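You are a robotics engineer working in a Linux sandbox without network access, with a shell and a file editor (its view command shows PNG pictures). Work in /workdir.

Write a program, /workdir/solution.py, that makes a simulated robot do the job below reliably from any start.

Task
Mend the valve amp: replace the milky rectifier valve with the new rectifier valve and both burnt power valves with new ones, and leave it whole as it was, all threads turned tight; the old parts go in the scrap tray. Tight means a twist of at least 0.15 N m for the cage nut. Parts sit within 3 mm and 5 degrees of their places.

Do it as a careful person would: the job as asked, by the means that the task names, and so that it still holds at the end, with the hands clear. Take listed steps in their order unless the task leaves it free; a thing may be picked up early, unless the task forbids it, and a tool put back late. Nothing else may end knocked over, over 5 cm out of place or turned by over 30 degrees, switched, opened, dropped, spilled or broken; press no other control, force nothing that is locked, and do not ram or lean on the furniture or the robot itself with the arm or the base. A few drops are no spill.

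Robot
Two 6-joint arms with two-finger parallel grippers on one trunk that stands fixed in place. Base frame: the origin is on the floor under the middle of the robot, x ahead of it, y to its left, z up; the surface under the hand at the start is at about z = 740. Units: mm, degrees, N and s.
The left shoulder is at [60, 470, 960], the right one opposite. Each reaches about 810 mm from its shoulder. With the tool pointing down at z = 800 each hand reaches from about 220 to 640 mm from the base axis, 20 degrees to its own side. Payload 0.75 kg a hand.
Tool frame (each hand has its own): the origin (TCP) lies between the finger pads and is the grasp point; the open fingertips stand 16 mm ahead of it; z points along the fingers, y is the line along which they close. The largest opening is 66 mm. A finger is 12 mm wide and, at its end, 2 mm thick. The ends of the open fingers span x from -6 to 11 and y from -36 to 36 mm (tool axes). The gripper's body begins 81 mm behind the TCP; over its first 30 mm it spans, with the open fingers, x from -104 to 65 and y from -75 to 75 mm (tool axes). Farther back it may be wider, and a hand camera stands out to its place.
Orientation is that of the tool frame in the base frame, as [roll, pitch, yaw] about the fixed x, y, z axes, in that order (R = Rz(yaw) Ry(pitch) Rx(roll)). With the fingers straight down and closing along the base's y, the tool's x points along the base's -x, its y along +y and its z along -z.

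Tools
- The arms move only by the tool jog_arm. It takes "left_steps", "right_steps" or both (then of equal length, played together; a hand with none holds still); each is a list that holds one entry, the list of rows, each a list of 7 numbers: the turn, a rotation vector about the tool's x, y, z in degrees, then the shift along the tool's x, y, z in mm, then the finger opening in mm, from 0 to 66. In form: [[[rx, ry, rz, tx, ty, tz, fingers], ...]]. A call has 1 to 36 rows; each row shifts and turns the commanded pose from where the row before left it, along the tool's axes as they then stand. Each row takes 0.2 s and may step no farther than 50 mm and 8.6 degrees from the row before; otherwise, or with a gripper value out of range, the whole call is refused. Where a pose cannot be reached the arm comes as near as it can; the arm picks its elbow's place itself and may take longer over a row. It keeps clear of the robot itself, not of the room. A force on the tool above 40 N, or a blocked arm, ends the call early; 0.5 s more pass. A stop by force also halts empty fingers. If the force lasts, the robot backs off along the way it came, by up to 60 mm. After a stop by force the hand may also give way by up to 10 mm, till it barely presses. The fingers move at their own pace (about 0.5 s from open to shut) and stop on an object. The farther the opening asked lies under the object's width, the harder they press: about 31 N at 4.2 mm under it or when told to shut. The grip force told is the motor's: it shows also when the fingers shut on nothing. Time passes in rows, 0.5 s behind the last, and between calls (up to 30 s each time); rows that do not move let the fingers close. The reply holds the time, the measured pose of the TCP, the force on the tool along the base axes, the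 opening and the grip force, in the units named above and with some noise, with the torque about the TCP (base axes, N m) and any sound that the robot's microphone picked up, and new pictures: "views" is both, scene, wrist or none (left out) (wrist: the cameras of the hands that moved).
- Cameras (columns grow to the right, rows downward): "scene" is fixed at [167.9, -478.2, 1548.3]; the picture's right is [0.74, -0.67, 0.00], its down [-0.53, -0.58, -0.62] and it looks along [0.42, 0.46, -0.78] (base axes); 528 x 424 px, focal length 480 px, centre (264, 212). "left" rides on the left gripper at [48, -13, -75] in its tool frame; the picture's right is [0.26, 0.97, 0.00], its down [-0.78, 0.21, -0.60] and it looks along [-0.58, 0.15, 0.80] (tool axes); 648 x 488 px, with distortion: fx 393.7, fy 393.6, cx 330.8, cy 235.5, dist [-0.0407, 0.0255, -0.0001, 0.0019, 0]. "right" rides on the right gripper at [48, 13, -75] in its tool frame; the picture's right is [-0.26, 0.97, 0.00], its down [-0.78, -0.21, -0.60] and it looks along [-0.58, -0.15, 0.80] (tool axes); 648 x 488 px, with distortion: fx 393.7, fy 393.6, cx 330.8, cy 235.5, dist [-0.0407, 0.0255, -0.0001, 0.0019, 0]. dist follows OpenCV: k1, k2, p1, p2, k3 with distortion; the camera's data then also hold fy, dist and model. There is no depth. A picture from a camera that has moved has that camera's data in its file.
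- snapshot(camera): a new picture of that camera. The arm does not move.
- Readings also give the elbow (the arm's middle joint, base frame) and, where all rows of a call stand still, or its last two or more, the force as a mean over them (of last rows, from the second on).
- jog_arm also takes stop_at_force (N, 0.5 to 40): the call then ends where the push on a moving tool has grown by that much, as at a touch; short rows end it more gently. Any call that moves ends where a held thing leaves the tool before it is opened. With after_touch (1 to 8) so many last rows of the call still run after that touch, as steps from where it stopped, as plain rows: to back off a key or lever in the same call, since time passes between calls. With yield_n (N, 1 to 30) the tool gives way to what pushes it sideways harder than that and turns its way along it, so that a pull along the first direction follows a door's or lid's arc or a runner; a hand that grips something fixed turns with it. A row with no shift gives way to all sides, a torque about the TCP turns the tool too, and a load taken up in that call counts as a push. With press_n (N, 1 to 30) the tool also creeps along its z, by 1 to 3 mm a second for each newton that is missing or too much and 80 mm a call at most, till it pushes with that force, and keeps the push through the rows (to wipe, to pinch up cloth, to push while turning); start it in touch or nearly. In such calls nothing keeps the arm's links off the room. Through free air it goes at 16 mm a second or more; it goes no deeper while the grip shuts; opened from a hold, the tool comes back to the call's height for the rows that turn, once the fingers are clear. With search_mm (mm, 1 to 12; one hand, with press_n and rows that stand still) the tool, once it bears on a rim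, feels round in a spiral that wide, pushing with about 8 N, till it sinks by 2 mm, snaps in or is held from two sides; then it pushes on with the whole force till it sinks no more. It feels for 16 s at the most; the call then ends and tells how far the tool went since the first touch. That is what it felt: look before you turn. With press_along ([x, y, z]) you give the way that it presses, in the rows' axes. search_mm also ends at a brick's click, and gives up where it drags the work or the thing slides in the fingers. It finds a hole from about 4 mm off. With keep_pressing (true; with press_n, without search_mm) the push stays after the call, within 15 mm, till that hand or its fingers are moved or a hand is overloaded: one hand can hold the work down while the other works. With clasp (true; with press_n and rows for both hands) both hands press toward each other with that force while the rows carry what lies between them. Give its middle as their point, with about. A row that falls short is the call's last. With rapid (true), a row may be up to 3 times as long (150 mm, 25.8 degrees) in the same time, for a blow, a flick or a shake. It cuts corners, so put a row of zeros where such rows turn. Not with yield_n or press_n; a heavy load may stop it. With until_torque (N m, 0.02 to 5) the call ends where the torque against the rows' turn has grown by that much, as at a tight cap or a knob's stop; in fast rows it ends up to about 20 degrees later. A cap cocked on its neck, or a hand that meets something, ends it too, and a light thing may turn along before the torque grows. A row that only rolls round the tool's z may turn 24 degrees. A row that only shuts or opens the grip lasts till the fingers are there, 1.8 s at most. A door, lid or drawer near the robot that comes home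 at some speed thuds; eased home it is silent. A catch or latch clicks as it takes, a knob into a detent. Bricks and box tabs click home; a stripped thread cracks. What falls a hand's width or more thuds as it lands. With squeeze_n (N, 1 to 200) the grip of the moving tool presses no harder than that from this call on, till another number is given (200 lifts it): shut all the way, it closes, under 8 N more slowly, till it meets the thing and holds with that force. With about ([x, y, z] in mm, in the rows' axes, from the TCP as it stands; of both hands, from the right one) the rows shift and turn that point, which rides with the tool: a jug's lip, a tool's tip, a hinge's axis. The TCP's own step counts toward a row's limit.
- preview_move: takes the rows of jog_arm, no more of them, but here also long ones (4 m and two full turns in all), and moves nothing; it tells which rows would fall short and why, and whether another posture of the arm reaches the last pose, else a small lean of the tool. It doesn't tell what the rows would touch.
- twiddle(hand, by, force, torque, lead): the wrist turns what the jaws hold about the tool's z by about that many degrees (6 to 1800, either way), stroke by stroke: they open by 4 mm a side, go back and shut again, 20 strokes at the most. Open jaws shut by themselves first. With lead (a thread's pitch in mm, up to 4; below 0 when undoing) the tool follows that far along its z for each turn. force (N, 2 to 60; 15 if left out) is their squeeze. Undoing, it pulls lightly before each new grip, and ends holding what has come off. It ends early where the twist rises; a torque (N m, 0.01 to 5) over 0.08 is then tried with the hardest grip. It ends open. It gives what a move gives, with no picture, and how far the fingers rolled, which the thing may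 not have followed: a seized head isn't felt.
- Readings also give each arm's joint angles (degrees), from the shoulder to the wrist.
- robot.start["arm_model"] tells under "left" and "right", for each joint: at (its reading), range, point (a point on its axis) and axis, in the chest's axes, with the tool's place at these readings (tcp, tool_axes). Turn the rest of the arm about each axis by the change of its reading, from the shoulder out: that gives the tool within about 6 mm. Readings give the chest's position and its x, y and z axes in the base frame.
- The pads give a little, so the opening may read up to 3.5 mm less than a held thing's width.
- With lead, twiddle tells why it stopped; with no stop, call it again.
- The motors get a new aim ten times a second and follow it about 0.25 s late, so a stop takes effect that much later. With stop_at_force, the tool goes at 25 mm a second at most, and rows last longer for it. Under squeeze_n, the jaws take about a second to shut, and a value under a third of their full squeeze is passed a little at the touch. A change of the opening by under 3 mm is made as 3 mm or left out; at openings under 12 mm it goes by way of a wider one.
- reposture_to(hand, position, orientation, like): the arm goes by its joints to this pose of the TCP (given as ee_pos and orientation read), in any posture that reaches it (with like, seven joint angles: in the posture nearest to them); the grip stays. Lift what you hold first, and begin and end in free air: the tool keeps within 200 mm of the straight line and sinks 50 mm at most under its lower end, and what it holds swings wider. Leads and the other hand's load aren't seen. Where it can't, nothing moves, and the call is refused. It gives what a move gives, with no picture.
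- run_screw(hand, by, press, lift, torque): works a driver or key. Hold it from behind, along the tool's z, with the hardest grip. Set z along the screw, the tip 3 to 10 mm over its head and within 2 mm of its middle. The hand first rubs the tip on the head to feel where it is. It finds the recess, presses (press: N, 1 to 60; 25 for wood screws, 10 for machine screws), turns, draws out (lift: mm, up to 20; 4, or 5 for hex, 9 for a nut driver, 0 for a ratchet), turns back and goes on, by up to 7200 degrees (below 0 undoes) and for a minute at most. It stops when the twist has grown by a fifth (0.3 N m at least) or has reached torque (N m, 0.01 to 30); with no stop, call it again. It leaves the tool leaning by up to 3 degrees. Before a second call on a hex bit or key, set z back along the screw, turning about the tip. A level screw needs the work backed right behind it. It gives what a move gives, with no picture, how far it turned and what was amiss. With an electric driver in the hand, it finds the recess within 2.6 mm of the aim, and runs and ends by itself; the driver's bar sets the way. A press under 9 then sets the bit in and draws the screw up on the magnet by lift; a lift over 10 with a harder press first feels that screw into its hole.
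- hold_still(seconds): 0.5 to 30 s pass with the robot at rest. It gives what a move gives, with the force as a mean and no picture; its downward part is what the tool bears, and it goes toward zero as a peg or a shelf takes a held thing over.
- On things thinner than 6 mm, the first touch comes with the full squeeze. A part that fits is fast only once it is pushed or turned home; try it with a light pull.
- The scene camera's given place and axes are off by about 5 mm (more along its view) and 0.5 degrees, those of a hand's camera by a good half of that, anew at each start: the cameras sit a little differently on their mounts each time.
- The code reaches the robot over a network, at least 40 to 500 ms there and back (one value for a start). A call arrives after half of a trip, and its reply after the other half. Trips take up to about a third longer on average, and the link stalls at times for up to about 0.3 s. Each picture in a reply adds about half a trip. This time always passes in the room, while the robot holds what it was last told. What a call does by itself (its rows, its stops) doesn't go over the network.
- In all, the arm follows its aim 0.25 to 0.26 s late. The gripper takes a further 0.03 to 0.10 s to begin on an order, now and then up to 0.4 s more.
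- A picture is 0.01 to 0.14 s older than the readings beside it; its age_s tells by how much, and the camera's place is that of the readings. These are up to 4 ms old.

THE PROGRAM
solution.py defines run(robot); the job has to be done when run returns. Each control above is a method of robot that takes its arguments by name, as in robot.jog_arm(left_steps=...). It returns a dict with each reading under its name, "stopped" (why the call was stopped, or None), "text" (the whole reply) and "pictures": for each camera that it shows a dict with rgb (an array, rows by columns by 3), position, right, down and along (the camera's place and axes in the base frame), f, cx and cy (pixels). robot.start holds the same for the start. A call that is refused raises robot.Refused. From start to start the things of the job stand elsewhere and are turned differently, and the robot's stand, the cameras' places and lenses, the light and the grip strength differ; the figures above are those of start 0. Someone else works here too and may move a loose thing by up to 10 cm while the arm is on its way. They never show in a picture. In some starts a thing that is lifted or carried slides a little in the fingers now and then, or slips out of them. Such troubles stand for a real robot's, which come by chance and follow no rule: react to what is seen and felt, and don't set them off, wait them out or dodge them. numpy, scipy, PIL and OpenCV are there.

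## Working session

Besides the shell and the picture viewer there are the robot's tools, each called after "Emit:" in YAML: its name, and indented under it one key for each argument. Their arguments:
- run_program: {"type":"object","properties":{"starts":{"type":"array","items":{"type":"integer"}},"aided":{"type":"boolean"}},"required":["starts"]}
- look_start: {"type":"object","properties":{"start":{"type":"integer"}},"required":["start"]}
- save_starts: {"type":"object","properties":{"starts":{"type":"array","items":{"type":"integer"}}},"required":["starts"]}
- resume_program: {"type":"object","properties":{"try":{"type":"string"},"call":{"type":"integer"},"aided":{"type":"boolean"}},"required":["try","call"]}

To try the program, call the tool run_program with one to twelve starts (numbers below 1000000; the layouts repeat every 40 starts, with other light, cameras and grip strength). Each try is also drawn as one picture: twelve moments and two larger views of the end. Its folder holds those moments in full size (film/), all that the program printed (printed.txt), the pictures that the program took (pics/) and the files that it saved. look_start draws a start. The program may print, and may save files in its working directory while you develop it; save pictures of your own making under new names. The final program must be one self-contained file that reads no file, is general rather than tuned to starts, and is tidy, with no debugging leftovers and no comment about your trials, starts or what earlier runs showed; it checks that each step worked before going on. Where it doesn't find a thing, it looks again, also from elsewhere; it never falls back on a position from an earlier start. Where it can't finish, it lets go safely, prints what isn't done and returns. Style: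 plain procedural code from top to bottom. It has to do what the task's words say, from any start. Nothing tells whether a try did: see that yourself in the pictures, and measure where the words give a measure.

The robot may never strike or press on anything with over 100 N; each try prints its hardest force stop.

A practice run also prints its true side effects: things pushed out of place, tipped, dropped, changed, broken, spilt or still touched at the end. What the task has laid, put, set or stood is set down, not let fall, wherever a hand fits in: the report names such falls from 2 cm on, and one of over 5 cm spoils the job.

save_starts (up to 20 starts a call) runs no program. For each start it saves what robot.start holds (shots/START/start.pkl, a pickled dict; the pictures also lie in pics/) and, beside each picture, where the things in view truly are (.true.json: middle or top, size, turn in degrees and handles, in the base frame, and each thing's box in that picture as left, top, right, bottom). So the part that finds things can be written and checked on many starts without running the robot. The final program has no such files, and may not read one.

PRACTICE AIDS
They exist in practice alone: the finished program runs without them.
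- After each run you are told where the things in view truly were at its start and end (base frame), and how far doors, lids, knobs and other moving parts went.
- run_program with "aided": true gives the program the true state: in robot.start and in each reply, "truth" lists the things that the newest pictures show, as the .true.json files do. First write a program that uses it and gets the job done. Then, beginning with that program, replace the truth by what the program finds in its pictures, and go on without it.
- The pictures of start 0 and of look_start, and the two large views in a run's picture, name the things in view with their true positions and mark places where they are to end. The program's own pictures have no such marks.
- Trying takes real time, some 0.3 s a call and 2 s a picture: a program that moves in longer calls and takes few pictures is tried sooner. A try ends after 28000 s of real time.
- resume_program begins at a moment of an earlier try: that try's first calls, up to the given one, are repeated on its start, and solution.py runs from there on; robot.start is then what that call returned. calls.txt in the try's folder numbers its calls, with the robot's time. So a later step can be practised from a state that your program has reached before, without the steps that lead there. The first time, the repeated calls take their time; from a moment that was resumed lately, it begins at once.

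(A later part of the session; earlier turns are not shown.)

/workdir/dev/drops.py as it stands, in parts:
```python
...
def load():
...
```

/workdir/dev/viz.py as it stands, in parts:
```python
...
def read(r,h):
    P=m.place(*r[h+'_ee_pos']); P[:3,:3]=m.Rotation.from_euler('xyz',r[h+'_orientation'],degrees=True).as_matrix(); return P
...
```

```bash
cd /workdir; cat /tmp/s0.txt /tmp/s1.txt | sort -k2,2 | cut -c1-150 | head -42; python3 - <<'E'
import ast,re
s=open('/workdir/dev/main.py').read(); t=ast.parse(s)
names=[n.name for n in t.body if isinstance(n,(ast.FunctionDef,ast.ClassDef))]+[x.id for n in t.body if isinstance(n,ast.Assign) for tt in n.targets for x in ast.walk(tt) if isinstance(x,ast.Name)]
print([n for n in names if len(re.findall(r'\b'+n+r'\b',s))<2])
E
cp dev/sol_belief.py solution.py
```

```text
0 [ 484. -302.] 13 None r.nut 90/15:26/8 down@[ 371. -109.]/0 r.cag 90/40:21/23 down@[271. -48.]/0 l.old -0/42:14/21 l.old -0/42:19/21 l.old -0/48:11/
1 [ 462. -297.] -2 None r.nut 90/15:30/8 down@[ 371. -109.]/0 r.cag 90/40:29/23 down@[271. -48.]/0 l.old -0/42:12/21 l.old -0/42:18/21 l.old -0/48:9/3
10 [ 490. -285.] 21 None r.new 66/30:17/8 r.new 66/18:18/7 r.new 66/30:32/30 r.cag 90/40:19/20 r.nut 90/15:30/6 9s
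11 [ 424. -280.] -10 None r.new 66/30:20/8 r.new 66/18:20/7 r.new 66/18:14/30 r.cag 90/40:16/19 r.nut 90/15:27/6 9s
12 [ 465. -268.] -15 None r.new 66/30:17/8 r.new 66/18:20/7 r.new 66/18:14/30 r.cag 90/40:14/20 r.nut 90/15:24/6 9s
13 [ 509. -263.] 3 None r.new 66/30:19/8 r.new 66/18:20/7 r.new 66/30:22/30 r.cag 90/40:16/19 r.nut 90/15:28/6 9s
14 [ 507. -277.] 4 None r.new 66/30:21/8 r.new 66/18:22/7 r.new 66/30:18/30 r.cag 90/48:13/27 r.nut 90/15:23/6 9s
15 [ 536. -294.] 8 None r.new 66/30:24/8 r.new 66/18:25/7 r.new 66/30:27/30 r.cag 90/40:14/21 r.nut 90/15:25/6 10s
16 [ 532. -264.] -7 None r.new 66/30:22/8 r.new 66/18:23/7 r.new 66/30:14/30 r.cag 90/40:14/19 r.nut 90/15:25/6 9s
17 [ 506. -275.] -17 None r.new 66/30:19/8 r.new 66/18:20/7 r.new 66/18:17/30 r.cag 90/40:14/21 r.nut 90/15:24/6 9s
18 [ 455. -292.] 15 None r.new 66/30:22/8 r.new 66/18:23/7 r.new 66/30:29/30 r.cag 90/40:17/19 r.nut 90/15:27/6 9s
19 [ 516. -309.] 1 None r.new 66/30:19/8 r.new 66/18:20/7 r.new 66/30:24/30 r.cag 90/40:17/18 r.nut 90/15:29/6 9s
2 [ 466. -304.] 5 None r.new 66/30:21/8 r.new 66/18:22/7 r.new 66/30:25/30 r.cag 90/40:19/21 r.nut 90/15:30/6 10s
20 [ 455. -275.] -5 None r.new 66/30:19/8 r.new 66/18:20/7 r.new 66/30:16/30 r.cag 90/40:20/20 r.nut 90/15:31/6 9s
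21 [ 545. -307.] -6 None r.new 66/30:25/8 r.new 66/18:26/7 r.new 66/30:24/30 r.cag 90/40:19/19 r.nut 90/15:28/6 9s
22 [ 499. -316.] -3 None r.new 66/30:18/8 r.new 66/18:19/7 r.new 66/30:19/30 r.cag 90/40:15/20 r.nut 90/15:28/6 9s
23 [ 460. -318.] 2 None r.new 66/30:18/8 r.new 66/18:19/7 r.new 66/30:18/30 r.cag 90/40:14/21 r.nut 90/15:26/6 9s
24 [ 547. -273.] 15 None r.new 66/30:18/8 r.new 66/18:20/7 r.new 66/30:32/30 r.cag 90/40:17/21 r.nut 90/15:30/6 9s
25 [ 481. -299.] 14 None r.new 66/30:24/8 r.new 66/18:25/7 r.new 66/30:29/30 r.cag 90/40:16/19 r.nut 90/15:26/6 9s
26 [ 417. -295.] -2 None r.new 66/30:19/8 r.new 66/18:20/7 r.new 66/30:13/30 r.cag 90/40:16/20 r.nut 90/15:28/6 9s
27 [ 434. -283.] 19 None r.new 66/30:14/8 r.new 66/18:15/7 r.new 66/30:30/30 r.cag 90/40:14/19 r.nut 90/15:29/6 9s
28 [ 538. -285.] -22 None r.new 66/30:17/8 r.new 66/18:18/7 r.new 66/24:19/30 r.cag 90/40:20/21 r.nut 90/15:31/6 9s
29 [ 488. -275.] 15 None r.new 66/30:16/8 r.new 66/18:17/7 r.new 66/30:32/30 r.cag 90/40:20/21 r.nut 90/15:30/6 9s
3 [ 445. -279.] 11 None r.new 66/30:20/8 r.new 66/18:21/7 r.new 66/30:26/30 r.cag 90/40:19/21 r.nut 90/15:30/6 10s
30 [ 545. -307.] -6 None r.new 66/30:22/8 r.new 66/18:23/7 r.new 66/30:21/30 r.cag 90/40:16/20 r.nut 90/15:26/6 9s
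31 [ 469. -316.] 3 None r.new 66/30:18/8 r.new 66/18:18/7 r.new 66/30:23/30 r.cag 90/40:17/21 r.nut 90/15:29/6 9s
32 [ 530. -270.] 12 None r.new 66/30:20/8 r.new 66/18:21/7 r.new 66/30:29/30 r.cag 90/40:15/20 r.nut 90/15:27/6 9s
33 [ 446. -299.] 4 None r.new 66/30:18/8 r.new 66/18:19/7 r.new 66/30:22/30 r.cag 90/40:19/21 r.nut 90/15:30/6 9s
34 [ 502. -273.] 8 None r.new 66/30:18/8 r.new 66/18:19/7 r.new 66/30:29/30 r.cag 90/40:19/19 r.nut 90/15:31/6 9s
35 [ 443. -298.] 19 None r.new 66/30:16/8 r.new 66/18:17/7 r.new 66/30:30/30 r.cag 90/40:17/19 r.nut 90/15:29/6 9s
36 [ 483. -263.] 12 None r.new 66/30:17/8 r.new 66/18:18/7 r.new 66/30:30/30 r.cag 90/40:19/19 r.nut 90/15:32/6 9s
37 [ 523. -267.] 12 None r.new 66/30:16/8 r.new 66/18:17/7 r.new 66/30:31/30 r.cag 90/40:17/20 r.nut 90/15:29/6 9s
38 [ 555. -296.] -10 None r.new 66/30:14/8 r.new 66/18:14/7 r.new 66/30:20/30 r.cag 90/40:16/19 r.nut 90/15:31/6 10s
39 [ 474. -255.] -1 None r.new 66/30:22/8 r.new 66/18:23/7 r.new 66/30:20/30 r.cag 90/40:21/20 r.nut 90/15:30/6 9s
4 [ 438. -305.] 2 None r.new 66/30:21/8 r.new 66/18:22/7 r.new 66/30:14/30 r.cag 90/48:15/27 r.nut 90/15:25/6 10s
5 [ 515. -292.] 8 None r.new 66/30:16/8 r.new 66/18:16/7 r.new 66/30:27/30 r.cag 90/40:16/20 r.nut 90/15:28/6 10s
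6 [ 458. -283.] 5 None r.new 66/30:24/8 r.new 66/18:25/7 r.new 66/30:19/30 r.cag 90/40:14/20 r.nut 90/15:24/6 9s
7 [ 474. -297.] -2 None r.new 66/30:19/8 r.new 66/18:20/7 r.new 66/30:18/30 r.cag 90/40:17/21 r.nut 90/15:30/6 9s
8 [ 545. -307.] -6 None r.new 66/30:21/8 r.new 66/18:22/7 r.new 66/30:17/30 r.cag 90/44:13/23 r.nut 90/15:24/6 10s
9 [ 450. -285.] -10 None r.new 66/30:16/8 r.new 66/18:17/7 r.new 66/12:17/30 r.cag 90/48:14/27 r.nut 90/15:23/6 9s
['run']
```

Emit:
run_program:
  starts: [3,9,38,27,14,22]

```text
start 3: the program ran to its end; ended at 1279 s after 515 calls; force stops 0; side effects: none; picture: runs/064_start3/film.png
truly, at the start (base frame, mm): valve cage middle [501.0, -50.0, 854.0], turned -90.0 degrees; new rectifier valve middle [508.0, -266.0, 789.0], turned -79.0 degrees; new power valve middle [445.0, -279.0, 785.0], turned -79.0 degrees; new power valve middle [382.0, -291.0, 785.0], turned -79.0 degrees; cage nut middle [501.0, -174.0, 806.0], turned -90.0 degrees; milky rectifier valve middle [501.0, 7.0, 841.0], turned -90.0 degrees; burnt power valve middle [501.0, -50.0, 837.0], turned -90.0 degrees; burnt power valve middle [501.0, -107.0, 837.0], turned -90.0 degrees; scrap tray top [537.0, 230.0, 744.0], turned -90.0 degrees; valve holder middle [445.0, -279.0, 748.0], turned -79.0 degrees; valve amplifier middle [540.0, -50.0, 800.0], turned -90.0 degrees; scrap tray middle [537.0, 230.0, 755.0], turned -90.0 degrees
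truly, at the end (base frame, mm): valve cage middle [501.0, -49.0, 854.0], turned -90.0 degrees; new rectifier valve middle [501.0, 7.0, 841.0], turned -91.0 degrees; new power valve middle [500.0, -50.0, 837.0], turned -91.0 degrees; new power valve middle [500.0, -107.0, 837.0], turned -91.0 degrees; cage nut middle [499.0, -174.0, 806.0], turned 172.0 degrees; milky rectifier valve middle [542.0, 270.0, 761.0], turned 83.0 degrees; burnt power valve middle [542.0, 234.0, 759.0], turned 74.0 degrees; burnt power valve middle [546.0, 189.0, 759.0], turned 87.0 degrees; scrap tray top [537.0, 227.0, 744.0], turned -89.0 degrees; valve holder middle [458.0, -275.0, 748.0], turned -79.0 degrees; tailpiece spacer middle [472.0, -385.0, 746.0], turned -90.0 degrees; scrap tray middle [537.0, 227.0, 755.0], turned -89.0 degrees; thumbwheel middle [472.0, -440.0, 746.0], turned -90.0 degrees; power plug middle [310.0, 515.0, 746.0], turned 80.0 degrees; thumb nut middle [527.0, -385.0, 748.0], turned -90.0 degrees; thumbwheel middle [472.0, -495.0, 746.0], turned -90.0 degrees
[160] BELIEF tray [-64.6 -26.9] 11
[176] look failed in scrap_valve
[176] Trouble: the scrap tray isn't where it was.
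[222] BELIEF holder [ 41.9 -10.1] 12
[226] look failed in sight
[226] Trouble: the new valve isn't where it was.
[341] BELIEF cage [ 24.2 -13.9] -13
[344] look failed in sight
[344] Trouble: the cage isn't where it was.
[406] BELIEF nut [29.1 -7.6] -3
[409] look failed in sight
[409] Trouble: the nut isn't where it was.
[514] The amp is mended.

start 9: the program ran to its end; ended at 1057 s after 403 calls; force stops 0; side effects: none; picture: runs/064_start9/film.png
truly, at the start (base frame, mm): valve cage middle [501.0, -50.0, 854.0], turned -90.0 degrees; new rectifier valve middle [513.0, -296.0, 789.0], turned -100.0 degrees; new power valve middle [450.0, -285.0, 785.0], turned -100.0 degrees; new power valve middle [387.0, -274.0, 785.0], turned -100.0 degrees; cage nut middle [501.0, -174.0, 806.0], turned -90.0 degrees; milky rectifier valve middle [501.0, 7.0, 841.0], turned -90.0 degrees; burnt power valve middle [501.0, -50.0, 837.0], turned -90.0 degrees; burnt power valve middle [501.0, -107.0, 837.0], turned -90.0 degrees; scrap tray top [537.0, 230.0, 744.0], turned -90.0 degrees; valve holder middle [450.0, -285.0, 748.0], turned -100.0 degrees; valve amplifier middle [540.0, -50.0, 800.0], turned -90.0 degrees; scrap tray middle [537.0, 230.0, 755.0], turned -90.0 degrees; thumb nut middle [527.0, -385.0, 748.0], turned -90.0 degrees
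truly, at the end (base frame, mm): valve cage middle [273.0, -45.0, 800.0], turned -91.0 degrees; new rectifier valve middle [501.0, 7.0, 841.0], turned -91.0 degrees; new power valve middle [457.0, -284.0, 785.0], turned -101.0 degrees; new power valve middle [501.0, -50.0, 837.0], turned -90.0 degrees; cage nut middle [372.0, -110.0, 749.0], turned 23.0 degrees; milky rectifier valve middle [540.0, 266.0, 761.0], turned 85.0 degrees; burnt power valve middle [541.0, 228.0, 759.0], turned 80.0 degrees; burnt power valve middle [541.0, 187.0, 759.0], turned 86.0 degrees; valve holder middle [457.0, -284.0, 748.0], turned -101.0 degrees; tailpiece spacer middle [472.0, -385.0, 746.0], turned -90.0 degrees; scrap tray middle [536.0, 226.0, 755.0], turned -89.0 degrees; thumbwheel middle [472.0, -440.0, 746.0], turned -90.0 degrees; thumb nut middle [527.0, -385.0, 748.0], turned -90.0 degrees; thumb nut middle [527.0, -440.0, 748.0], turned -90.0 degrees; thumbwheel middle [472.0, -495.0, 746.0], turned -90.0 degrees; tone knob middle [582.0, -385.0, 750.0], turned -90.0 degrees
[155] BELIEF tray [-31.6  29.1] -10
[171] look failed in scrap_valve
[171] Trouble: the scrap tray isn't where it was.
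[183] look failed in confirm
[188] look failed in confirm
[258] BELIEF holder [-65.2   8. ] -7
[307] look failed in sight
[307] Trouble: the new valve isn't where it was.
[318] look failed in confirm
[323] look failed in confirm
[328] look failed in confirm
[334] look failed in confirm
[336] Trouble: the right arm didn't get to its place.
[344] look failed in confirm
[349] look failed in confirm
[354] look failed in confirm
[360] look failed in confirm
[362] Trouble: the right arm didn't get to its place.
[366] Trouble: the right arm didn't get to its place.
[370] Trouble: the right arm didn't get to its place.
[374] Trouble: the right arm didn't get to its place.
[378] Trouble: the right arm didn't get to its place.
[378] Not done: fit the second new power valve; put the cage back; put the cage nut back; turn the cage nut tight.
[379] Trouble: the right arm didn't get to its place.
[383] Trouble: the right arm didn't get to its place.
[387] Trouble: the right arm didn't get to its place.
[391] Trouble: the right arm didn't get to its place.
[395] Trouble: the right arm didn't get to its place.
[399] Trouble: the right arm didn't get to its place.
[403] Trouble: the right arm didn't get to its place.

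start 38: the program ran to its end; ended at 1217 s after 493 calls; force stops 0; side effects: none; picture: runs/064_start38/film.png
truly, at the start (base frame, mm): valve cage middle [501.0, -50.0, 854.0], turned -90.0 degrees; new rectifier valve middle [618.0, -307.0, 789.0], turned -100.0 degrees; new power valve middle [555.0, -296.0, 785.0], turned -100.0 degrees; new power valve middle [492.0, -284.0, 785.0], turned -100.0 degrees; cage nut middle [501.0, -174.0, 806.0], turned -90.0 degrees; milky rectifier valve middle [501.0, 7.0, 841.0], turned -90.0 degrees; burnt power valve middle [501.0, -50.0, 837.0], turned -90.0 degrees; burnt power valve middle [501.0, -107.0, 837.0], turned -90.0 degrees; scrap tray top [537.0, 230.0, 744.0], turned -90.0 degrees; tailpiece spacer middle [472.0, -385.0, 746.0], turned -90.0 degrees; valve holder middle [555.0, -296.0, 748.0], turned -100.0 degrees; valve amplifier middle [540.0, -50.0, 800.0], turned -90.0 degrees; thumb nut middle [527.0, -385.0, 748.0], turned -90.0 degrees; thumbwheel middle [472.0, -440.0, 746.0], turned -90.0 degrees; tone knob middle [582.0, -385.0, 750.0], turned -90.0 degrees; thumb nut middle [527.0, -440.0, 748.0], turned -90.0 degrees
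truly, at the end (base frame, mm): valve cage middle [502.0, -50.0, 854.0], turned -90.0 degrees; new rectifier valve middle [502.0, 8.0, 841.0], turned -90.0 degrees; new power valve middle [502.0, -49.0, 837.0], turned -90.0 degrees; new power valve middle [502.0, -106.0, 837.0], turned -90.0 degrees; cage nut middle [502.0, -173.0, 806.0], turned -57.0 degrees; milky rectifier valve middle [541.0, 267.0, 761.0], turned 77.0 degrees; burnt power valve middle [542.0, 227.0, 759.0], turned 80.0 degrees; burnt power valve middle [543.0, 187.0, 759.0], turned 88.0 degrees; scrap tray top [536.0, 227.0, 744.0], turned -89.0 degrees; tailpiece spacer middle [472.0, -385.0, 746.0], turned -90.0 degrees; thumbwheel middle [472.0, -440.0, 746.0], turned -90.0 degrees; thumb nut middle [527.0, -385.0, 748.0], turned -90.0 degrees; power plug middle [310.0, 515.0, 746.0], turned 80.0 degrees; scrap tray middle [536.0, 227.0, 755.0], turned -89.0 degrees; valve holder middle [567.0, -291.0, 748.0], turned -100.0 degrees; thumb nut middle [527.0, -440.0, 748.0], turned -90.0 degrees
[131] BELIEF tray [-36.8  -7.5] -9
[146] look failed in scrap_valve
[146] Trouble: the scrap tray isn't where it was.
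[156] look failed in survey_view
[164] look failed in survey_view
[166] look failed in survey_view
[221] BELIEF holder [ 65.6 -38.2] -11
[225] look failed in sight
[225] Trouble: the new valve isn't where it was.
[346] BELIEF cage [21.5 34.2] 8
[385] BELIEF nut [-7.2 64.3] 10
[388] look failed in sight
[388] Trouble: the nut isn't where it was.
[492] The amp is mended.

start 27: the program ran to its end; ended at 1411 s after 550 calls; force stops 0; side effects: none; picture: runs/064_start27/film.png
truly, at the start (base frame, mm): valve cage middle [501.0, -50.0, 854.0], turned -90.0 degrees; new rectifier valve middle [494.0, -262.0, 789.0], turned -71.0 degrees; new power valve middle [434.0, -283.0, 785.0], turned -71.0 degrees; new power valve middle [373.0, -304.0, 785.0], turned -71.0 degrees; cage nut middle [501.0, -174.0, 806.0], turned -90.0 degrees; milky rectifier valve middle [501.0, 7.0, 841.0], turned -90.0 degrees; burnt power valve middle [501.0, -50.0, 837.0], turned -90.0 degrees; burnt power valve middle [501.0, -107.0, 837.0], turned -90.0 degrees; scrap tray top [537.0, 230.0, 744.0], turned -90.0 degrees; power plug middle [310.0, 630.0, 746.0], turned -60.0 degrees; power lead middle [409.0, 610.0, 743.0]; power plug middle [310.0, 590.0, 746.0], turned 80.0 degrees; valve holder middle [434.0, -283.0, 748.0], turned -71.0 degrees; power plug middle [310.0, 555.0, 746.0], turned -60.0 degrees; power lead middle [409.0, 535.0, 743.0]; power plug middle [310.0, 515.0, 746.0], turned 80.0 degrees
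truly, at the end (base frame, mm): valve cage middle [502.0, -50.0, 854.0], turned -90.0 degrees; new rectifier valve middle [501.0, 7.0, 841.0], turned -91.0 degrees; new power valve middle [501.0, -50.0, 837.0], turned -90.0 degrees; new power valve middle [501.0, -107.0, 837.0], turned -90.0 degrees; cage nut middle [501.0, -174.0, 806.0], turned 108.0 degrees; milky rectifier valve middle [542.0, 271.0, 761.0], turned 81.0 degrees; burnt power valve middle [542.0, 232.0, 759.0], turned 76.0 degrees; burnt power valve middle [543.0, 191.0, 759.0], turned 87.0 degrees; scrap tray top [536.0, 229.0, 744.0], turned -90.0 degrees; valve holder middle [446.0, -278.0, 748.0], turned -71.0 degrees; tailpiece spacer middle [472.0, -385.0, 746.0], turned -90.0 degrees; scrap tray middle [536.0, 229.0, 755.0], turned -90.0 degrees; thumbwheel middle [472.0, -440.0, 746.0], turned -90.0 degrees; power plug middle [310.0, 515.0, 746.0], turned 80.0 degrees; thumb nut middle [527.0, -385.0, 748.0], turned -90.0 degrees; thumbwheel middle [472.0, -495.0, 746.0], turned -90.0 degrees
[181] BELIEF tray [-25.1  14. ] -10
[197] look failed in scrap_valve
[197] Trouble: the scrap tray isn't where it was.
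[212] look failed in confirm
[221] look failed in confirm
[230] look failed in confirm
[327] BELIEF holder [  1.7 -23.4] 7
[330] look failed in sight
[330] Trouble: the new valve isn't where it was.
[378] BELIEF cage [ 28.5 -80. ] -11
[381] look failed in sight
[381] Trouble: the cage isn't where it was.
[432] BELIEF nut [-33.4 -43.8] -4
[435] look failed in sight
[435] Trouble: the nut isn't where it was.
[549] The amp is mended.

start 14: the program ran to its end; ended at 1358 s after 499 calls; force stops 0; side effects: none; picture: runs/064_start14/film.png
truly, at the start (base frame, mm): valve cage middle [501.0, -50.0, 854.0], turned -90.0 degrees; new rectifier valve middle [571.0, -272.0, 789.0], turned -86.0 degrees; new power valve middle [507.0, -277.0, 785.0], turned -86.0 degrees; new power valve middle [443.0, -281.0, 785.0], turned -86.0 degrees; cage nut middle [501.0, -174.0, 806.0], turned -90.0 degrees; milky rectifier valve middle [501.0, 7.0, 841.0], turned -90.0 degrees; burnt power valve middle [501.0, -50.0, 837.0], turned -90.0 degrees; burnt power valve middle [501.0, -107.0, 837.0], turned -90.0 degrees; scrap tray top [537.0, 230.0, 744.0], turned -90.0 degrees; valve amplifier middle [540.0, -50.0, 800.0], turned -90.0 degrees; valve holder middle [507.0, -277.0, 748.0], turned -86.0 degrees; scrap tray middle [537.0, 230.0, 755.0], turned -90.0 degrees
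truly, at the end (base frame, mm): valve cage middle [501.0, -50.0, 854.0], turned -90.0 degrees; new rectifier valve middle [501.0, 8.0, 841.0], turned -90.0 degrees; new power valve middle [501.0, -49.0, 837.0], turned -90.0 degrees; new power valve middle [501.0, -106.0, 837.0], turned -90.0 degrees; cage nut middle [501.0, -173.0, 806.0], turned 170.0 degrees; milky rectifier valve middle [544.0, 268.0, 761.0], turned 83.0 degrees; burnt power valve middle [542.0, 230.0, 759.0], turned 78.0 degrees; burnt power valve middle [544.0, 189.0, 759.0], turned 87.0 degrees; scrap tray top [536.0, 227.0, 744.0], turned -89.0 degrees; tailpiece spacer middle [472.0, -385.0, 746.0], turned -90.0 degrees; valve holder middle [518.0, -271.0, 748.0], turned -85.0 degrees; thumbwheel middle [472.0, -440.0, 746.0], turned -90.0 degrees; thumb nut middle [527.0, -385.0, 748.0], turned -90.0 degrees; power plug middle [310.0, 515.0, 746.0], turned 80.0 degrees; scrap tray middle [536.0, 227.0, 755.0], turned -89.0 degrees; thumbwheel middle [472.0, -495.0, 746.0], turned -90.0 degrees
[130] BELIEF tray [-13.   59.8] -13
[147] look failed in scrap_valve
[147] Trouble: the scrap tray isn't where it was.
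[160] look failed in survey_view
[289] BELIEF holder [-17.3 -44.5] -2
[292] look failed in sight
[292] Trouble: the new valve isn't where it was.
[336] BELIEF cage [-64.9 -48.9] -8
[339] look failed in sight
[339] Trouble: the cage isn't where it was.
[390] BELIEF nut [-22.2  19.3] 13
[393] look failed in sight
[393] Trouble: the nut isn't where it was.
[498] The amp is mended.

start 22: the program ran to its end; ended at 1395 s after 516 calls; force stops 0; side effects: none; picture: runs/064_start22/film.png
truly, at the start (base frame, mm): valve cage middle [501.0, -50.0, 854.0], turned -90.0 degrees; new rectifier valve middle [563.0, -319.0, 789.0], turned -93.0 degrees; new power valve middle [499.0, -316.0, 785.0], turned -93.0 degrees; new power valve middle [436.0, -313.0, 785.0], turned -93.0 degrees; cage nut middle [501.0, -174.0, 806.0], turned -90.0 degrees; milky rectifier valve middle [501.0, 7.0, 841.0], turned -90.0 degrees; burnt power valve middle [501.0, -50.0, 837.0], turned -90.0 degrees; burnt power valve middle [501.0, -107.0, 837.0], turned -90.0 degrees; scrap tray top [537.0, 230.0, 744.0], turned -90.0 degrees; valve amplifier middle [540.0, -50.0, 800.0], turned -90.0 degrees; valve holder middle [499.0, -316.0, 748.0], turned -93.0 degrees; scrap tray middle [537.0, 230.0, 755.0], turned -90.0 degrees; tailpiece spacer middle [472.0, -385.0, 746.0], turned -90.0 degrees
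truly, at the end (base frame, mm): valve cage middle [502.0, -49.0, 854.0], turned -90.0 degrees; new rectifier valve middle [501.0, 7.0, 841.0], turned -91.0 degrees; new power valve middle [501.0, -50.0, 837.0], turned -91.0 degrees; new power valve middle [501.0, -107.0, 837.0], turned -90.0 degrees; cage nut middle [501.0, -174.0, 806.0], turned 168.0 degrees; milky rectifier valve middle [543.0, 264.0, 761.0], turned 82.0 degrees; burnt power valve middle [543.0, 229.0, 759.0], turned 74.0 degrees; burnt power valve middle [544.0, 185.0, 759.0], turned 87.0 degrees; scrap tray top [536.0, 225.0, 744.0], turned -89.0 degrees; tailpiece spacer middle [472.0, -385.0, 746.0], turned -90.0 degrees; valve holder middle [511.0, -313.0, 748.0], turned -92.0 degrees; thumbwheel middle [472.0, -440.0, 746.0], turned -90.0 degrees; scrap tray middle [536.0, 225.0, 755.0], turned -89.0 degrees; thumb nut middle [527.0, -385.0, 748.0], turned -90.0 degrees; power lead middle [409.0, 535.0, 743.0]; thumbwheel middle [472.0, -495.0, 746.0], turned -90.0 degrees
[156] BELIEF tray [-67.6  36.1] 6
[172] look failed in scrap_valve
[172] Trouble: the scrap tray isn't where it was.
[185] look failed in confirm
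[259] BELIEF holder [-68.7 -15.2] 12
[262] look failed in sight
[262] Trouble: the new valve isn't where it was.
[334] BELIEF cage [-67.  -42.8] -3
[337] look failed in sight
[337] Trouble: the cage isn't where it was.
[409] BELIEF nut [-6.9 73.6] 8
[412] look failed in sight
[412] Trouble: the nut isn't where it was.
[515] The amp is mended.
```

```bash
cd /workdir; awk -F'[][ ]' '$2>=300' runs/064_start9/trace.txt | grep -v "truth" | cut -c1-210 | sed -n 1,125p
```

```text
[300 753s] set_grip<let_go r 5  [499.6 -47.9 860.4] F [ 2.6  2.2 -0.4] Tz 0.01 gap 42.8  
[301 756s] move<release r 11  [495.3 -56.  927.3] F [ 3.1  1.9 -0.4] Tz 0.01 gap 42.8  
[302 757s] set_grip<release r 4  [494.9 -56.3 927.7] F [-1.3 -1.  -1.5] Tz 0.0 gap 65.8  
[304 757s] LOOK check_home ok amp 0.84/637 r[ 0.5  0.2  0.1 -0.1 -0.  -0. ] l[ 0.   0.1 -0.3 -0.  -0.1  0. ] new1 0.80/171 d[-0.2 -0.1 -0.1 -0.2 -0.1  0. ] 2.6s
[304 757s] HOME new1 [-0.2 -0.1 -0.1 -0.2 -0.1  0. ]
[304 757s] checkpoint s8
[304 757s] APPROACH right new2 grip 66/12 [ 327.6 -264.4  791. ] -9/0
[305 763s] travel<park l 20  [ 321.3  301.1 1021.5] F [ 1.5 -0.6  0.5] Tz -0.01 gap 65.8  
[306 769s] travel<approach r 26  [ 318.7 -276.6  883.6] F [1.7 0.6 1. ] Tz -0.01 gap 65.8  
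[307 769s] LOOK sight FAILED amp 0.91/324 r[ 1.1  0.3  0.2 -0.1 -0.1 -0.1] holder 0.42/96 d[0. 0. 0. 0. 0. 0.] new2 0.07/98 d[0. 0. 0. 0. 0. 0.] 4.2s
[307 769s] Trouble: the new valve isn't where it was.
[307 769s] checkpoint t307
[308 769s] RECOVER
[309 773s] hold_still r 0 {'seconds': 0.5} [ 318.3 -276.8  883.3] F [1.5 0.7 0.3] Tz 0.0 gap 65.8  
[310 774s] hold_still r 0 {'seconds': 0.5} [ 318.2 -276.9  883.2] F [1.3 0.7 0.3] Tz -0.04 gap 65.8  
[311 776s] set_grip<let_go r 4  [ 318.2 -276.9  883. ] F [ 1.8  1.  -0.4] Tz 0.04 gap 65.8  
[312 779s] move<release r 11  [ 309.7 -286.1  951.6] F [-1.9 -1.3 -1. ] Tz -0.01 gap 65.8  
[313 780s] set_grip<release r 4  [ 309.9 -285.9  951.8] F [-1.1 -0.8 -0.5] Tz -0.01 gap 65.8  
[314 784s] travel<peer r 15  [ 254.1 -313.  1022.7] F [-0.1 -0.2 -1.2] Tz -0.03 gap 65.8  
[315 784s] LOOK survey_view ok amp 0.93/269 r[ 0.7 -0.3  0.3  0.1  0.  -0.1] 1.0s
[315 784s] HUNT valve holder [ 522.2 -292.7  748.1] -9/0 0.27/66 1 views 4s
[316 792s] travel<peer r 15  [ 419.3 -355.   960.4] F [ 2.   0.4 -0.1] Tz -0.01 gap 65.8  
[317 792s] LOOK survey_view ok amp 0.93/226 r[ 0.4 -0.2  0.2 -0.  -0.   0. ] 0.9s
[317 792s] HUNT valve holder [ 520.5 -294.3  748.1] -10/0 0.20/167 2 views 8s
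[318 792s] LOOK confirm FAILED amp 0.93/226 r[ 0.   0.1 -0.1  0.  -0.1 -0. ] holder 0.21/102 d[-0.  0.  0.  0.  0. -0.] 4.5s
[319 805s] travel<peer r 25  [ 271.4 -196.8 1026.3] F [ 0.3 -0.1 -0.6] Tz 0.0 gap 65.8  
[320 805s] LOOK survey_view ok amp 0.93/102 r[-0.  -0.2  0.3  0.2  0.1 -0. ] 0.8s
[320 805s] HUNT valve holder [ 521.1 -295.2  748.1] -11/0 0.34/132 2 views 6s
[321 817s] travel<peer r 25  [ 415.8 -357.7  961.9] F [-0.2  0.7 -0.1] Tz 0.03 gap 65.8  
[322 817s] LOOK survey_view ok amp 0.93/225 r[ 0.1  0.2  0.4 -0.1 -0.1 -0. ] 1.0s
[322 817s] HUNT valve holder [ 522.3 -295.2  748.1] -10/0 0.33/168 2 views 7s
[323 817s] LOOK confirm FAILED amp 0.94/223 r[-0.2 -0.4 -0.6  0.  -0.1  0.1] holder 0.73/108 d[-0.  0.  0.  0.  0.  0.] 4.3s
[324 829s] travel<peer r 15  [ 332.1 -403.7 1025.2] F [-0.1  0.6  0. ] Tz -0.05 gap 65.8  
[325 829s] LOOK survey_view ok amp 0.92/241 r[ 0.6  0.4  0.2 -0.1 -0.  -0.1] 1.0s
[325 829s] HUNT valve holder [ 521.1 -295.   748.1] -11/0 0.34/184 3 views 9s
[326 841s] travel<peer r 15  [ 416.  -357.7  960.1] F [ 1.5  0.1 -0.4] Tz 0.03 gap 65.8  
[327 841s] LOOK survey_view ok amp 0.93/224 r[ 0.3 -0.2  0.2 -0.1 -0.   0. ] 0.9s
[327 841s] HUNT valve holder [ 521.1 -294.7  748.1] -10/0 0.26/155 2 views 6s
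[328 841s] LOOK confirm FAILED amp 0.93/224 r[-0.1  0.1 -0.4  0.1 -0.1 -0. ] holder 0.16/100 d[0. 0. 0. 0. 0. 0.] 5.0s
[329 854s] travel<peer r 21  [ 120.2 -350.5 1025.6] F [-0.1 -0.4  1.2] Tz 0.01 gap 65.8  
[330 854s] LOOK survey_view ok amp 0.91/242 r[ 0.7  0.4  0.8 -0.1  0.1 -0.1] 1.0s
[330 854s] HUNT valve holder [ 147.9 -397.8  838.1] 90/1 0.61/119 3 views 8s
[331 870s] travel<peer r 36  [  69.9 -491.6 1054.5] F [-0.6 -0.1 -0.5] Tz 0.03 gap 65.8  
[332 871s] travel<peer r 6  [  68.8 -492.2 1054.5] F [-0.3  0.9  0. ] Tz -0.04 gap 65.8  
[333 871s] LOOK survey_view ok amp 0.90/186 r[ 0.7  0.4 -0.1  0.  -0.1 -0. ] 1.4s
[333 871s] HUNT valve holder [ 146.9 -399.7  837.2] 91/3 0.44/185 2 views 10s
[334 871s] LOOK confirm FAILED amp 0.92/188 r[ 0.1 -0.2  0.3 -0.1 -0.1  0.1] holder 0.34/102 d[-0. -0.  0.  0. -0.  0.] 7.2s
[335 889s] travel<peer r 36  [ 246.  -181.1 1018.8] F [-2.  -3.4 -0.8] Tz 0.03 gap 65.8  
[336 890s] travel<peer r 5  [ 246.  -181.  1019.3] F [-0.1  0.4  1. ] Tz 0.02 gap 65.8  
[336 890s] Trouble: the right arm didn't get to its place.
[336 890s] checkpoint t336
[337 890s] RECOVER
[338 892s] hold_still r 0 {'seconds': 0.5} [ 246.1 -180.9 1019.3] F [ 0.6  0.8 -0. ] Tz -0.02 gap 65.8  
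[339 893s] hold_still r 0 {'seconds': 0.5} [ 246.1 -180.8 1019.4] F [0.6 0.7 0.3] Tz 0.04 gap 65.8  
[340 896s] travel<peer r 13  [ 239.6 -295.1 1023.8] F [0.  0.2 0. ] Tz 0.0 gap 65.8  
[341 896s] LOOK survey_view ok amp 0.95/272 r[ 0.3 -0.5  0.2 -0.1  0.1  0. ] 1.1s
[341 896s] HUNT valve holder [ 521.3 -292.5  748.1] -9/0 0.36/64 1 views 4s
[342 904s] travel<peer r 15  [ 414.9 -350.8  959.4] F [-1.3  0.3 -1.1] Tz 0.0 gap 65.8  
[343 904s] LOOK survey_view ok amp 0.94/231 r[ 0.2 -0.1  0.1 -0.1 -0.1  0. ] 0.9s
[343 904s] HUNT valve holder [ 520.4 -294.3  748.1] -10/0 0.22/165 2 views 6s
[344 904s] LOOK confirm FAILED amp 0.93/231 r[-0.1 -0.3 -0.6  0.  -0.1  0. ] holder 0.22/101 d[-0.  0.  0.  0.  0.  0.] 4.0s
[345 917s] travel<peer r 25  [ 271.9 -195.7 1025.9] F [-0.2 -0.3 -0.7] Tz 0.02 gap 65.8  
[346 917s] LOOK survey_view ok amp 0.90/105 r[-0.1  0.3  0.1  0.   0.   0. ] 0.8s
[346 917s] HUNT valve holder [ 521.  -295.   748.1] -11/0 0.37/130 2 views 7s
[347 929s] travel<peer r 25  [ 415.8 -357.5  963.4] F [-1.   0.3 -1.1] Tz -0.01 gap 65.8  
[348 929s] LOOK survey_view ok amp 0.93/226 r[ 0.1  0.1  0.2 -0.1 -0.1 -0. ] 0.9s
[348 929s] HUNT valve holder [ 521.2 -294.6  748.1] -10/0 0.31/166 2 views 5s
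[349 929s] LOOK confirm FAILED amp 0.94/225 r[-0.3  0.  -0.5  0.  -0.  -0. ] holder 0.24/101 d[-0.  0.  0.  0.  0.  0.] 3.7s
[350 940s] travel<peer r 15  [ 331.3 -404.3 1024.8] F [ 0.   1.2 -0.2] Tz 0.02 gap 65.8  
[351 940s] LOOK survey_view ok amp 0.91/240 r[ 0.9  0.2  0.  -0.1  0.  -0. ] 1.2s
[351 940s] HUNT valve holder [ 521.2 -294.7  748.1] -11/0 0.36/183 3 views 9s
[352 952s] travel<peer r 15  [ 415.9 -357.2  961. ] F [-0.3 -0.2 -1.6] Tz 0.01 gap 65.8  
[353 952s] LOOK survey_view ok amp 0.92/225 r[ 0.4 -0.2  0.3 -0.   0.1  0.1] 0.9s
[353 952s] HUNT valve holder [ 521.1 -294.8  748.1] -10/0 0.25/154 2 views 8s
[354 952s] LOOK confirm FAILED amp 0.93/224 r[-0.5 -0.2 -0.9 -0.  -0.1  0. ] holder 0.76/109 d[0. 0. 0. 0. 0. 0.] 4.0s
[355 964s] travel<peer r 21  [ 120.  -348.9 1026.7] F [ 0.4 -1.1 -1.1] Tz 0.0 gap 65.8  
[356 964s] LOOK survey_view ok amp 0.91/243 r[ 0.6 -0.1  0.3 -0.1  0.1 -0. ] 1.1s
[356 964s] HUNT valve holder [ 147.9 -393.3  838.1] 90/1 0.61/119 3 views 9s
[357 980s] travel<peer r 36  [  70.  -489.7 1055.5] F [ 0.7 -1.  -0.1] Tz 0.0 gap 65.8  
[358 982s] travel<peer r 4  [  69.8 -489.8 1055.4] F [0.3 0.8 0.3] Tz -0.03 gap 65.8  
[359 982s] LOOK survey_view ok amp 0.90/174 r[ 0.1  0.  -0.1 -0.  -0.1 -0.1] 0.9s
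[359 982s] HUNT valve holder [ 143.9 -399.5  843.4] 90/2 0.43/182 2 views 7s
[360 982s] LOOK confirm FAILED amp 0.89/174 r[ 0.   0.   0.6 -0.1 -0.1  0.1] holder 0.32/100 d[ 0.  0.  0.  0.  0. -0.] 4.8s
[361 998s] travel<peer r 36  [ 224.3 -166.5 1022.5] F [-1.5 -3.  -1. ] Tz 0.0 gap 65.8  
[362 1000s] travel<peer r 4  [ 224.5 -166.2 1022.7] F [0.5 1.2 0.7] Tz -0.02 gap 65.8  
[362 1000s] Trouble: the right arm didn't get to its place.
[362 1000s] checkpoint t362
[363 1000s] RECOVER
[364 1001s] hold_still r 0 {'seconds': 0.5} [ 224.5 -166.2 1022.8] F [0.8 0.7 0.4] Tz 0.03 gap 65.8  
[365 1002s] hold_still r 0 {'seconds': 0.5} [ 224.4 -166.2 1022.8] F [0.8 0.9 0.5] Tz 0.02 gap 65.8  
[366 1006s] travel<peer r 15  [ 225.9 -282.2 1024.9] F [0.8 1.3 2.1] Tz -0.03 gap 65.8  
[366 1006s] Trouble: the right arm didn't get to its place.
[366 1006s] checkpoint t366
[367 1006s] RECOVER
[368 1007s] hold_still r 0 {'seconds': 0.5} [ 225.8 -282.3 1024.8] F [0.5 1.4 1.1] Tz 0.0 gap 65.8  
[369 1008s] hold_still r 0 {'seconds': 0.5} [ 225.8 -282.4 1024.7] F [0.7 1.3 1. ] Tz -0.01 gap 65.8  
[370 1011s] travel<peer r 11  [ 228.  -283.2 1020.6] F [0.8 0.6 1. ] Tz 0.01 gap 65.8  
[370 1011s] Trouble: the right arm didn't get to its place.
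[370 1011s] checkpoint t370
[371 1011s] RECOVER
[372 1012s] hold_still r 0 {'seconds': 0.5} [ 228.  -283.3 1020.5] F [1.  1.5 1.1] Tz 0.01 gap 65.8  
[373 1014s] hold_still r 0 {'seconds': 0.5} [ 228.  -283.4 1020.4] F [0.8 1.3 0.9] Tz -0.01 gap 65.8  
[374 1016s] travel<peer r 11  [ 227.  -283.7 1023.2] F [-0.3  0.1 -1.5] Tz 0.0 gap 65.8  
[374 1016s] Trouble: the right arm didn't get to its place.
[374 1016s] checkpoint t374
[375 1016s] RECOVER
[376 1018s] hold_still r 0 {'seconds': 0.5} [ 227.2 -283.8 1023.3] F [-0.   0.2 -0.1] Tz 0.01 gap 65.8  
[377 1019s] hold_still r 0 {'seconds': 0.5} [ 227.4 -283.9 1023.4] F [-0.3 -1.  -0.9] Tz -0.01 gap 65.8  
[378 1022s] travel<peer r 11  [ 228.2 -283.3 1019.6] F [ 1.4  1.4 -0.9] Tz 0.01 gap 65.8  
[378 1022s] Trouble: the right arm didn't get to its place.
[378 1022s] Not done: fit the second new power valve; put the cage back; put the cage nut back; turn the cage nut tight.
[379 1025s] travel<park r 12  [ 288.5 -259.6 1018.8] F [0.6 0.8 0.8] Tz -0.01 gap 65.8  
[379 1025s] Trouble: the right arm didn't get to its place.
[379 1025s] checkpoint t379
[380 1025s] RECOVER
[381 1026s] hold_still r 0 {'seconds': 0.5} [ 288.5 -259.6 1018.9] F [0.5 1.1 0.4] Tz 0.01 gap 65.8  
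[382 1027s] hold_still r 0 {'seconds': 0.5} [ 288.6 -259.6 1018.9] F [0.5 0.9 0.3] Tz 0.01 gap 65.8  
[383 1030s] travel<park r 12  [ 288.8 -260.7 1021.5] F [-0.5 -1.5  0.2] Tz 0.02 gap 65.8  
[383 1030s] Trouble: the right arm didn't get to its place.
[383 1030s] checkpoint t383
[384 1030s] RECOVER
[385 1032s] hold_still r 0 {'seconds': 0.5} [ 288.9 -260.7 1021.5] F [-0.3 -0.2  0.2] Tz -0.01 gap 65.8  
[386 1033s] hold_still r 0 {'seconds': 0.5} [ 288.9 -260.7 1021.6] F [-0.1 -0.3 -0.1] Tz -0.01 gap 65.8  
[387 1036s] travel<park r 12  [ 289.1 -259.  1015.8] F [-0.8  0.8 -0.8] Tz -0.03 gap 65.8  
[387 1036s] Trouble: the right arm didn't get to its place.
```

View /workdir/runs/064_start9/film.png

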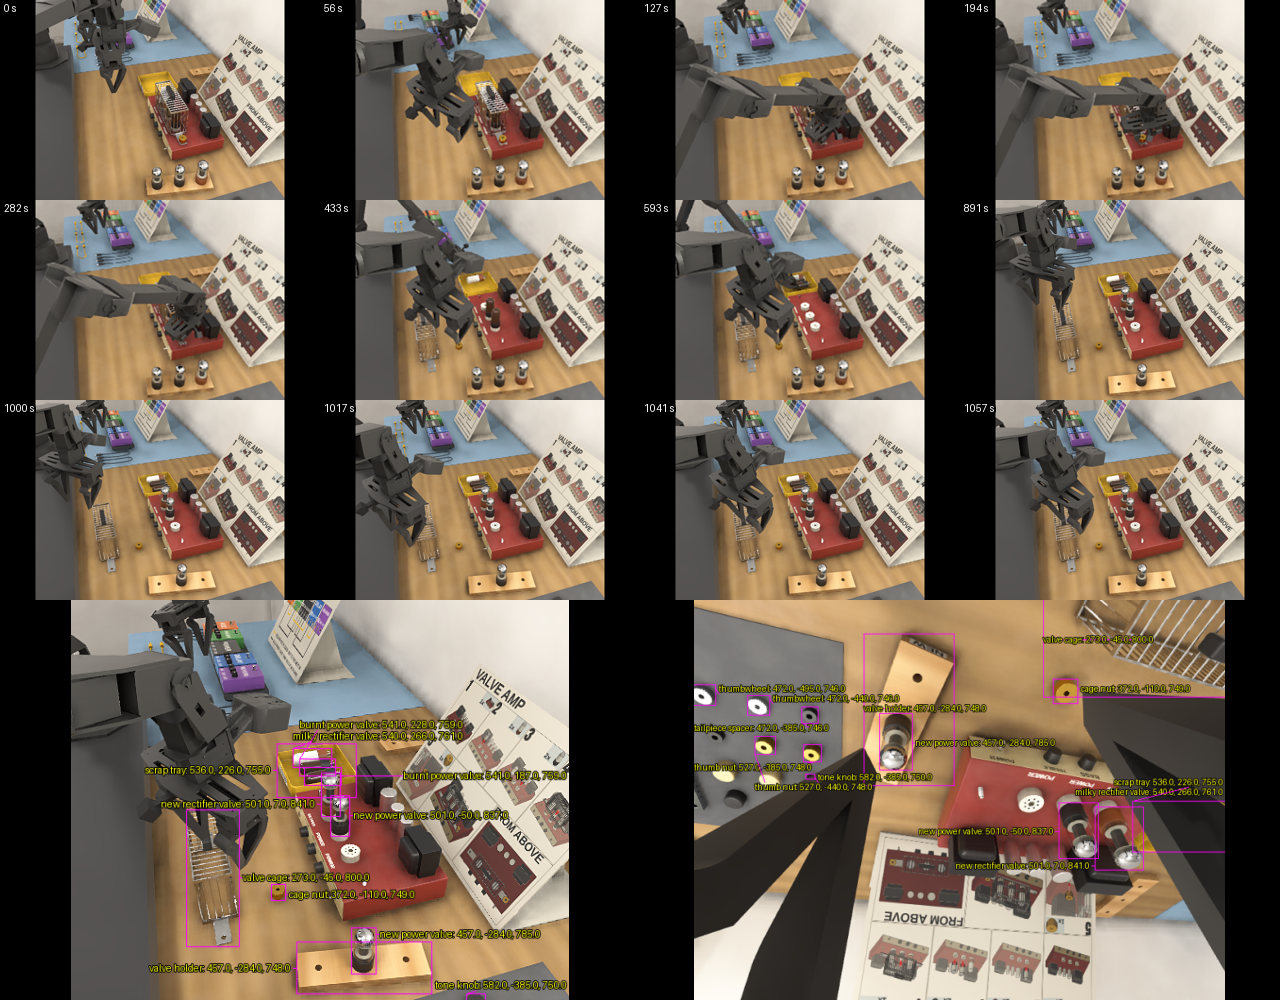

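```bash
cd /workdir; python3 - <<'E'
import pickle,numpy as np,sys
np.set_printoptions(precision=1,suppress=True,linewidth=200)
P=pickle.load(open('runs/064_start9/plays.pkl','rb'))
for p in P:
    if p['name']=='right' and 324<=p['call']<=383: print(p['call'],p['caller'],'aim',p['aim'],'d',p['aim']-p['joints'],'lag',p['lag'][:,0],p['lag'][:,1])
E
sed -n '/^33[1256]/p;/^35[78]/p;/^36[126]/p' runs/064_start9/calls.txt | cut -c1-400
```

```text
324 travel<peer aim [ 13.7 -15.3 113.3   0.1  81.  -65.9] d [ 0.5 -0.   0.3 -0.6 -0.2  0.6] lag [ 0.2 -0.3  0.2 -0.3 -0.2  0.4] [0.1 0.9 0.3 0.1 0.2 0.1]
326 travel<peer aim [ 17.5   4.8 102.7   0.   71.8 -27.2] d [ 0.3 -0.6  0.1 -0.5 -0.1  0.5] lag [ 0.4 -0.1  0.3 -0.4 -0.2  0.5] [0.1 0.9 0.3 0.1 0.2 0.1]
329 travel<peer aim [ 64.  -44.9 133.3   0.1  90.4  17.7] d [ 0.3  0.7  0.1  0.4 -0.1  0.2] lag [ 0.3 -0.5  0.1 -0.4 -0.2  0.5] [0.1 0.9 0.3 0.1 0.2 0.1]
332 travel<peer aim [ -71.5  -66.7  133.1    0.3  113.3 -135. ] d [ 6.8  0.1  0.1 -1.  -0.2  6.4] lag [ 0.3  0.5  0.1 -0.1 -0.1  0.3] [0.1 0.9 0.3 0.1 0.2 0.1]
336 travel<peer aim [ 57.5  -2.8 100.7   0.   81.5  11.9] d [ 0.2 -0.3 -0.1  0.2 -0.1  0.2] lag [ 5.4  0.2  0.1 -0.5 -0.2  5.1] [0.1 0.9 0.3 0.  0.2 0.1]
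340 travel<peer aim [ 44.1 -20.6 118.3   0.   81.7  14.1] d [ 0.1  0.4  0.  -0.2  0.4  0.2] lag [ 5.4  0.2  0.1 -0.5 -0.2  5.1] [0.1 0.9 0.3 0.  0.2 0.1]
342 travel<peer aim [ 17.9   5.5 102.1   0.2  72.4 -27.1] d [-0.1 -0.4  0.  -0.9 -0.   0.2] lag [ 0.5  0.4  0.  -0.3  0.3  0.6] [0.1 0.9 0.3 0.  0.2 0.1]
345 travel<peer aim [ 52.2  -2.7 100.   -0.1  81.8  72.7] d [-0.2  0.2 -0.   0.   0.1 -0.1] lag [ 0.  -0.2  0.  -0.6  0.1  0.3] [0.1 0.9 0.3 0.  0.2 0.1]
347 travel<peer aim [ 17.    4.9 102.5   0.2  72.1 -27.8] d [ 0.  -0.  -0.1 -0.8 -0.   0.2] lag [-0.1  0.1  0.  -0.3  0.1 -0. ] [0.1 0.9 0.3 0.  0.2 0.1]
350 travel<peer aim [ 13.5 -14.9 112.9  -0.1  81.3 -66.1] d [ 0.5  0.5 -0.2 -1.   0.   0.6] lag [-0.   0.  -0.  -0.5  0.   0.2] [0.1 0.9 0.3 0.  0.2 0.1]
352 travel<peer aim [ 17.4   5.3 102.3  -0.3  72.1 -27.2] d [ 0.2 -0.1 -0.2 -1.  -0.1  0.6] lag [ 0.3  0.4 -0.1 -0.7  0.   0.5] [0.1 0.9 0.3 0.  0.2 0.1]
355 travel<peer aim [ 63.8 -44.4 132.9  -0.3  90.6  17.8] d [-0.5  1.3 -0.1  0.1  0.3 -0.5] lag [ 0.2  0.  -0.2 -0.8 -0.   0.6] [0.1 0.9 0.3 0.  0.2 0.1]
358 travel<peer aim [ -61.9  -66.3  132.8   -0.   113.9 -127.1] d [12.2  0.1  0.  -1.3 -0.4 11.7] lag [-0.4  1.  -0.1 -0.5  0.2 -0.3] [0.1 0.9 0.3 0.  0.2 0.1]
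362 travel<peer aim [ 61.7  -2.7 100.5  -0.3  81.5  16. ] d [-0.1  0.1  0.1  0.2 -0.1  0. ] lag [ 9.6  0.3 -0.1 -0.8 -0.3  9.2] [-0.   0.9  0.3  0.   0.2  0. ]
366 travel<peer aim [ 48.3 -20.5 118.1  -0.3  81.7  18.3] d [-0.3  0.6  0.  -0.2  0.  -0.1] lag [ 9.6  0.3 -0.1 -0.8 -0.3  9.2] [-0.   0.9  0.3  0.   0.2  0. ]
370 travel<peer aim [ 48.3 -20.5 118.1  -0.3  81.7  18.3] d [ 0.2 -0.3 -0.  -0.2  0.  -0.1] lag [ 9.6  0.3 -0.1 -0.8 -0.3  9.2] [-0.   0.9  0.3  0.   0.2  0. ]
374 travel<peer aim [ 48.3 -20.5 118.1  -0.3  81.7  18.3] d [ 0.1  0.4 -0.1 -0.2  0.   0.2] lag [ 9.6  0.3 -0.1 -0.8 -0.3  9.2] [-0.   0.9  0.3  0.   0.2  0. ]
378 travel<peer aim [ 48.3 -20.5 118.1  -0.3  81.7  18.3] d [ 0.1 -0.5 -0.   0.1 -0.   0.2] lag [ 9.6  0.3 -0.1 -0.8 -0.3  9.2] [-0.   0.9  0.3  0.   0.2  0. ]
379 travel<park aim [ 43.2 -15.4 115.   -1.   69.8  13.9] d [-0.  -0.1  0.1 -0.1 -0.3 -0.2] lag [ 9.6  0.3 -0.1 -0.8 -0.3  9.2] [-0.   0.9  0.3  0.   0.2  0. ]
383 travel<park aim [ 43.2 -15.4 115.   -1.   69.8  13.9] d [-0.   0.6 -0.1  0.2 -0.   0.1] lag [ 9.6  0.3 -0.1 -0.8 -0.3  9.2] [-0.   0.9  0.3  0.   0.2  0. ]
331 869.6 s jog_arm
332 871.4 s jog_arm
335 888.9 s jog_arm
336 890.5 s jog_arm
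357 980.4 s jog_arm
358 981.9 s jog_arm
361 998.5 s jog_arm
362 1000.0 s jog_arm
366 1006.0 s jog_arm
```

```bash
cd /workdir; python3 - <<'E'
import pickle,numpy as np,glob
np.set_printoptions(precision=2,suppress=True,linewidth=200)
L=[];D=[];big=[]
for f in sorted(glob.glob('runs/0[3-6]*/plays.pkl')):
    try: P=pickle.load(open(f,'rb'))
    except Exception as e: continue
    if not P or 'lag' not in P[0]: continue
    l=np.array([p['lag'][:,0] for p in P]); 
    m=np.abs(l).max(0); L.append(m)
    if m.max()>2.2: big.append((f,m))
L=np.array(L); print(len(L)); 
for q in 50,90,99,100: print(q,np.percentile(L,q,axis=0))
for b in big: print(*b)
E
```

```text
109
50 [0.56 1.51 1.   1.43 0.71 1.61]
90 [0.88 2.   1.54 2.08 1.04 2.44]
99 [2.07 2.52 2.08 2.86 1.36 7.16]
100 [9.6  5.53 5.47 3.22 1.4  9.21]
runs/035_start21/plays.pkl [0.62 2.09 1.89 2.47 1.25 2.09]
runs/038_start18/plays.pkl [0.46 1.5  1.26 2.6  0.79 1.89]
runs/038_start19/plays.pkl [0.57 1.6  1.14 2.03 1.3  2.98]
runs/038_start23/plays.pkl [0.7  1.51 0.87 1.32 0.78 2.43]
runs/038_start26/plays.pkl [0.75 1.51 0.65 1.69 0.53 2.47]
runs/038_start27/plays.pkl [0.62 2.52 0.86 2.04 1.03 1.45]
runs/040_start27/plays.pkl [0.77 2.3  1.69 2.13 0.63 2.02]
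runs/042_start4/plays.pkl [1.12 0.52 0.86 0.48 0.72 2.23]
runs/043_start70/plays.pkl [0.66 1.48 1.31 1.35 0.75 2.42]
runs/043_start75/plays.pkl [0.84 2.29 1.77 1.54 1.11 1.28]
runs/045_start116/plays.pkl [0.77 1.24 0.87 1.79 0.68 2.53]
runs/053_start131/plays.pkl [0.85 1.46 1.03 2.58 1.12 2.14]
runs/053_start136/plays.pkl [0.46 1.6  0.85 1.91 0.97 2.59]
runs/053_start139/plays.pkl [1.27 2.51 1.02 2.09 0.61 1.31]
runs/059_start147/plays.pkl [2.14 5.53 5.47 2.86 1.06 7.53]
runs/062_start147/plays.pkl [0.52 1.53 0.72 1.32 0.53 2.61]
runs/063_start14/plays.pkl [0.99 1.42 1.74 2.81 0.94 2.8 ]
runs/063_start22/plays.pkl [0.53 1.85 1.07 1.52 1.06 2.26]
runs/063_start38/plays.pkl [0.41 1.68 1.07 1.3  1.04 2.46]
runs/064_start14/plays.pkl [0.48 1.61 1.39 3.22 0.98 2.67]
runs/064_start3/plays.pkl [0.52 2.1  1.44 2.14 0.75 2.51]
runs/064_start9/plays.pkl [9.6  1.82 1.38 1.25 0.94 9.21]
```

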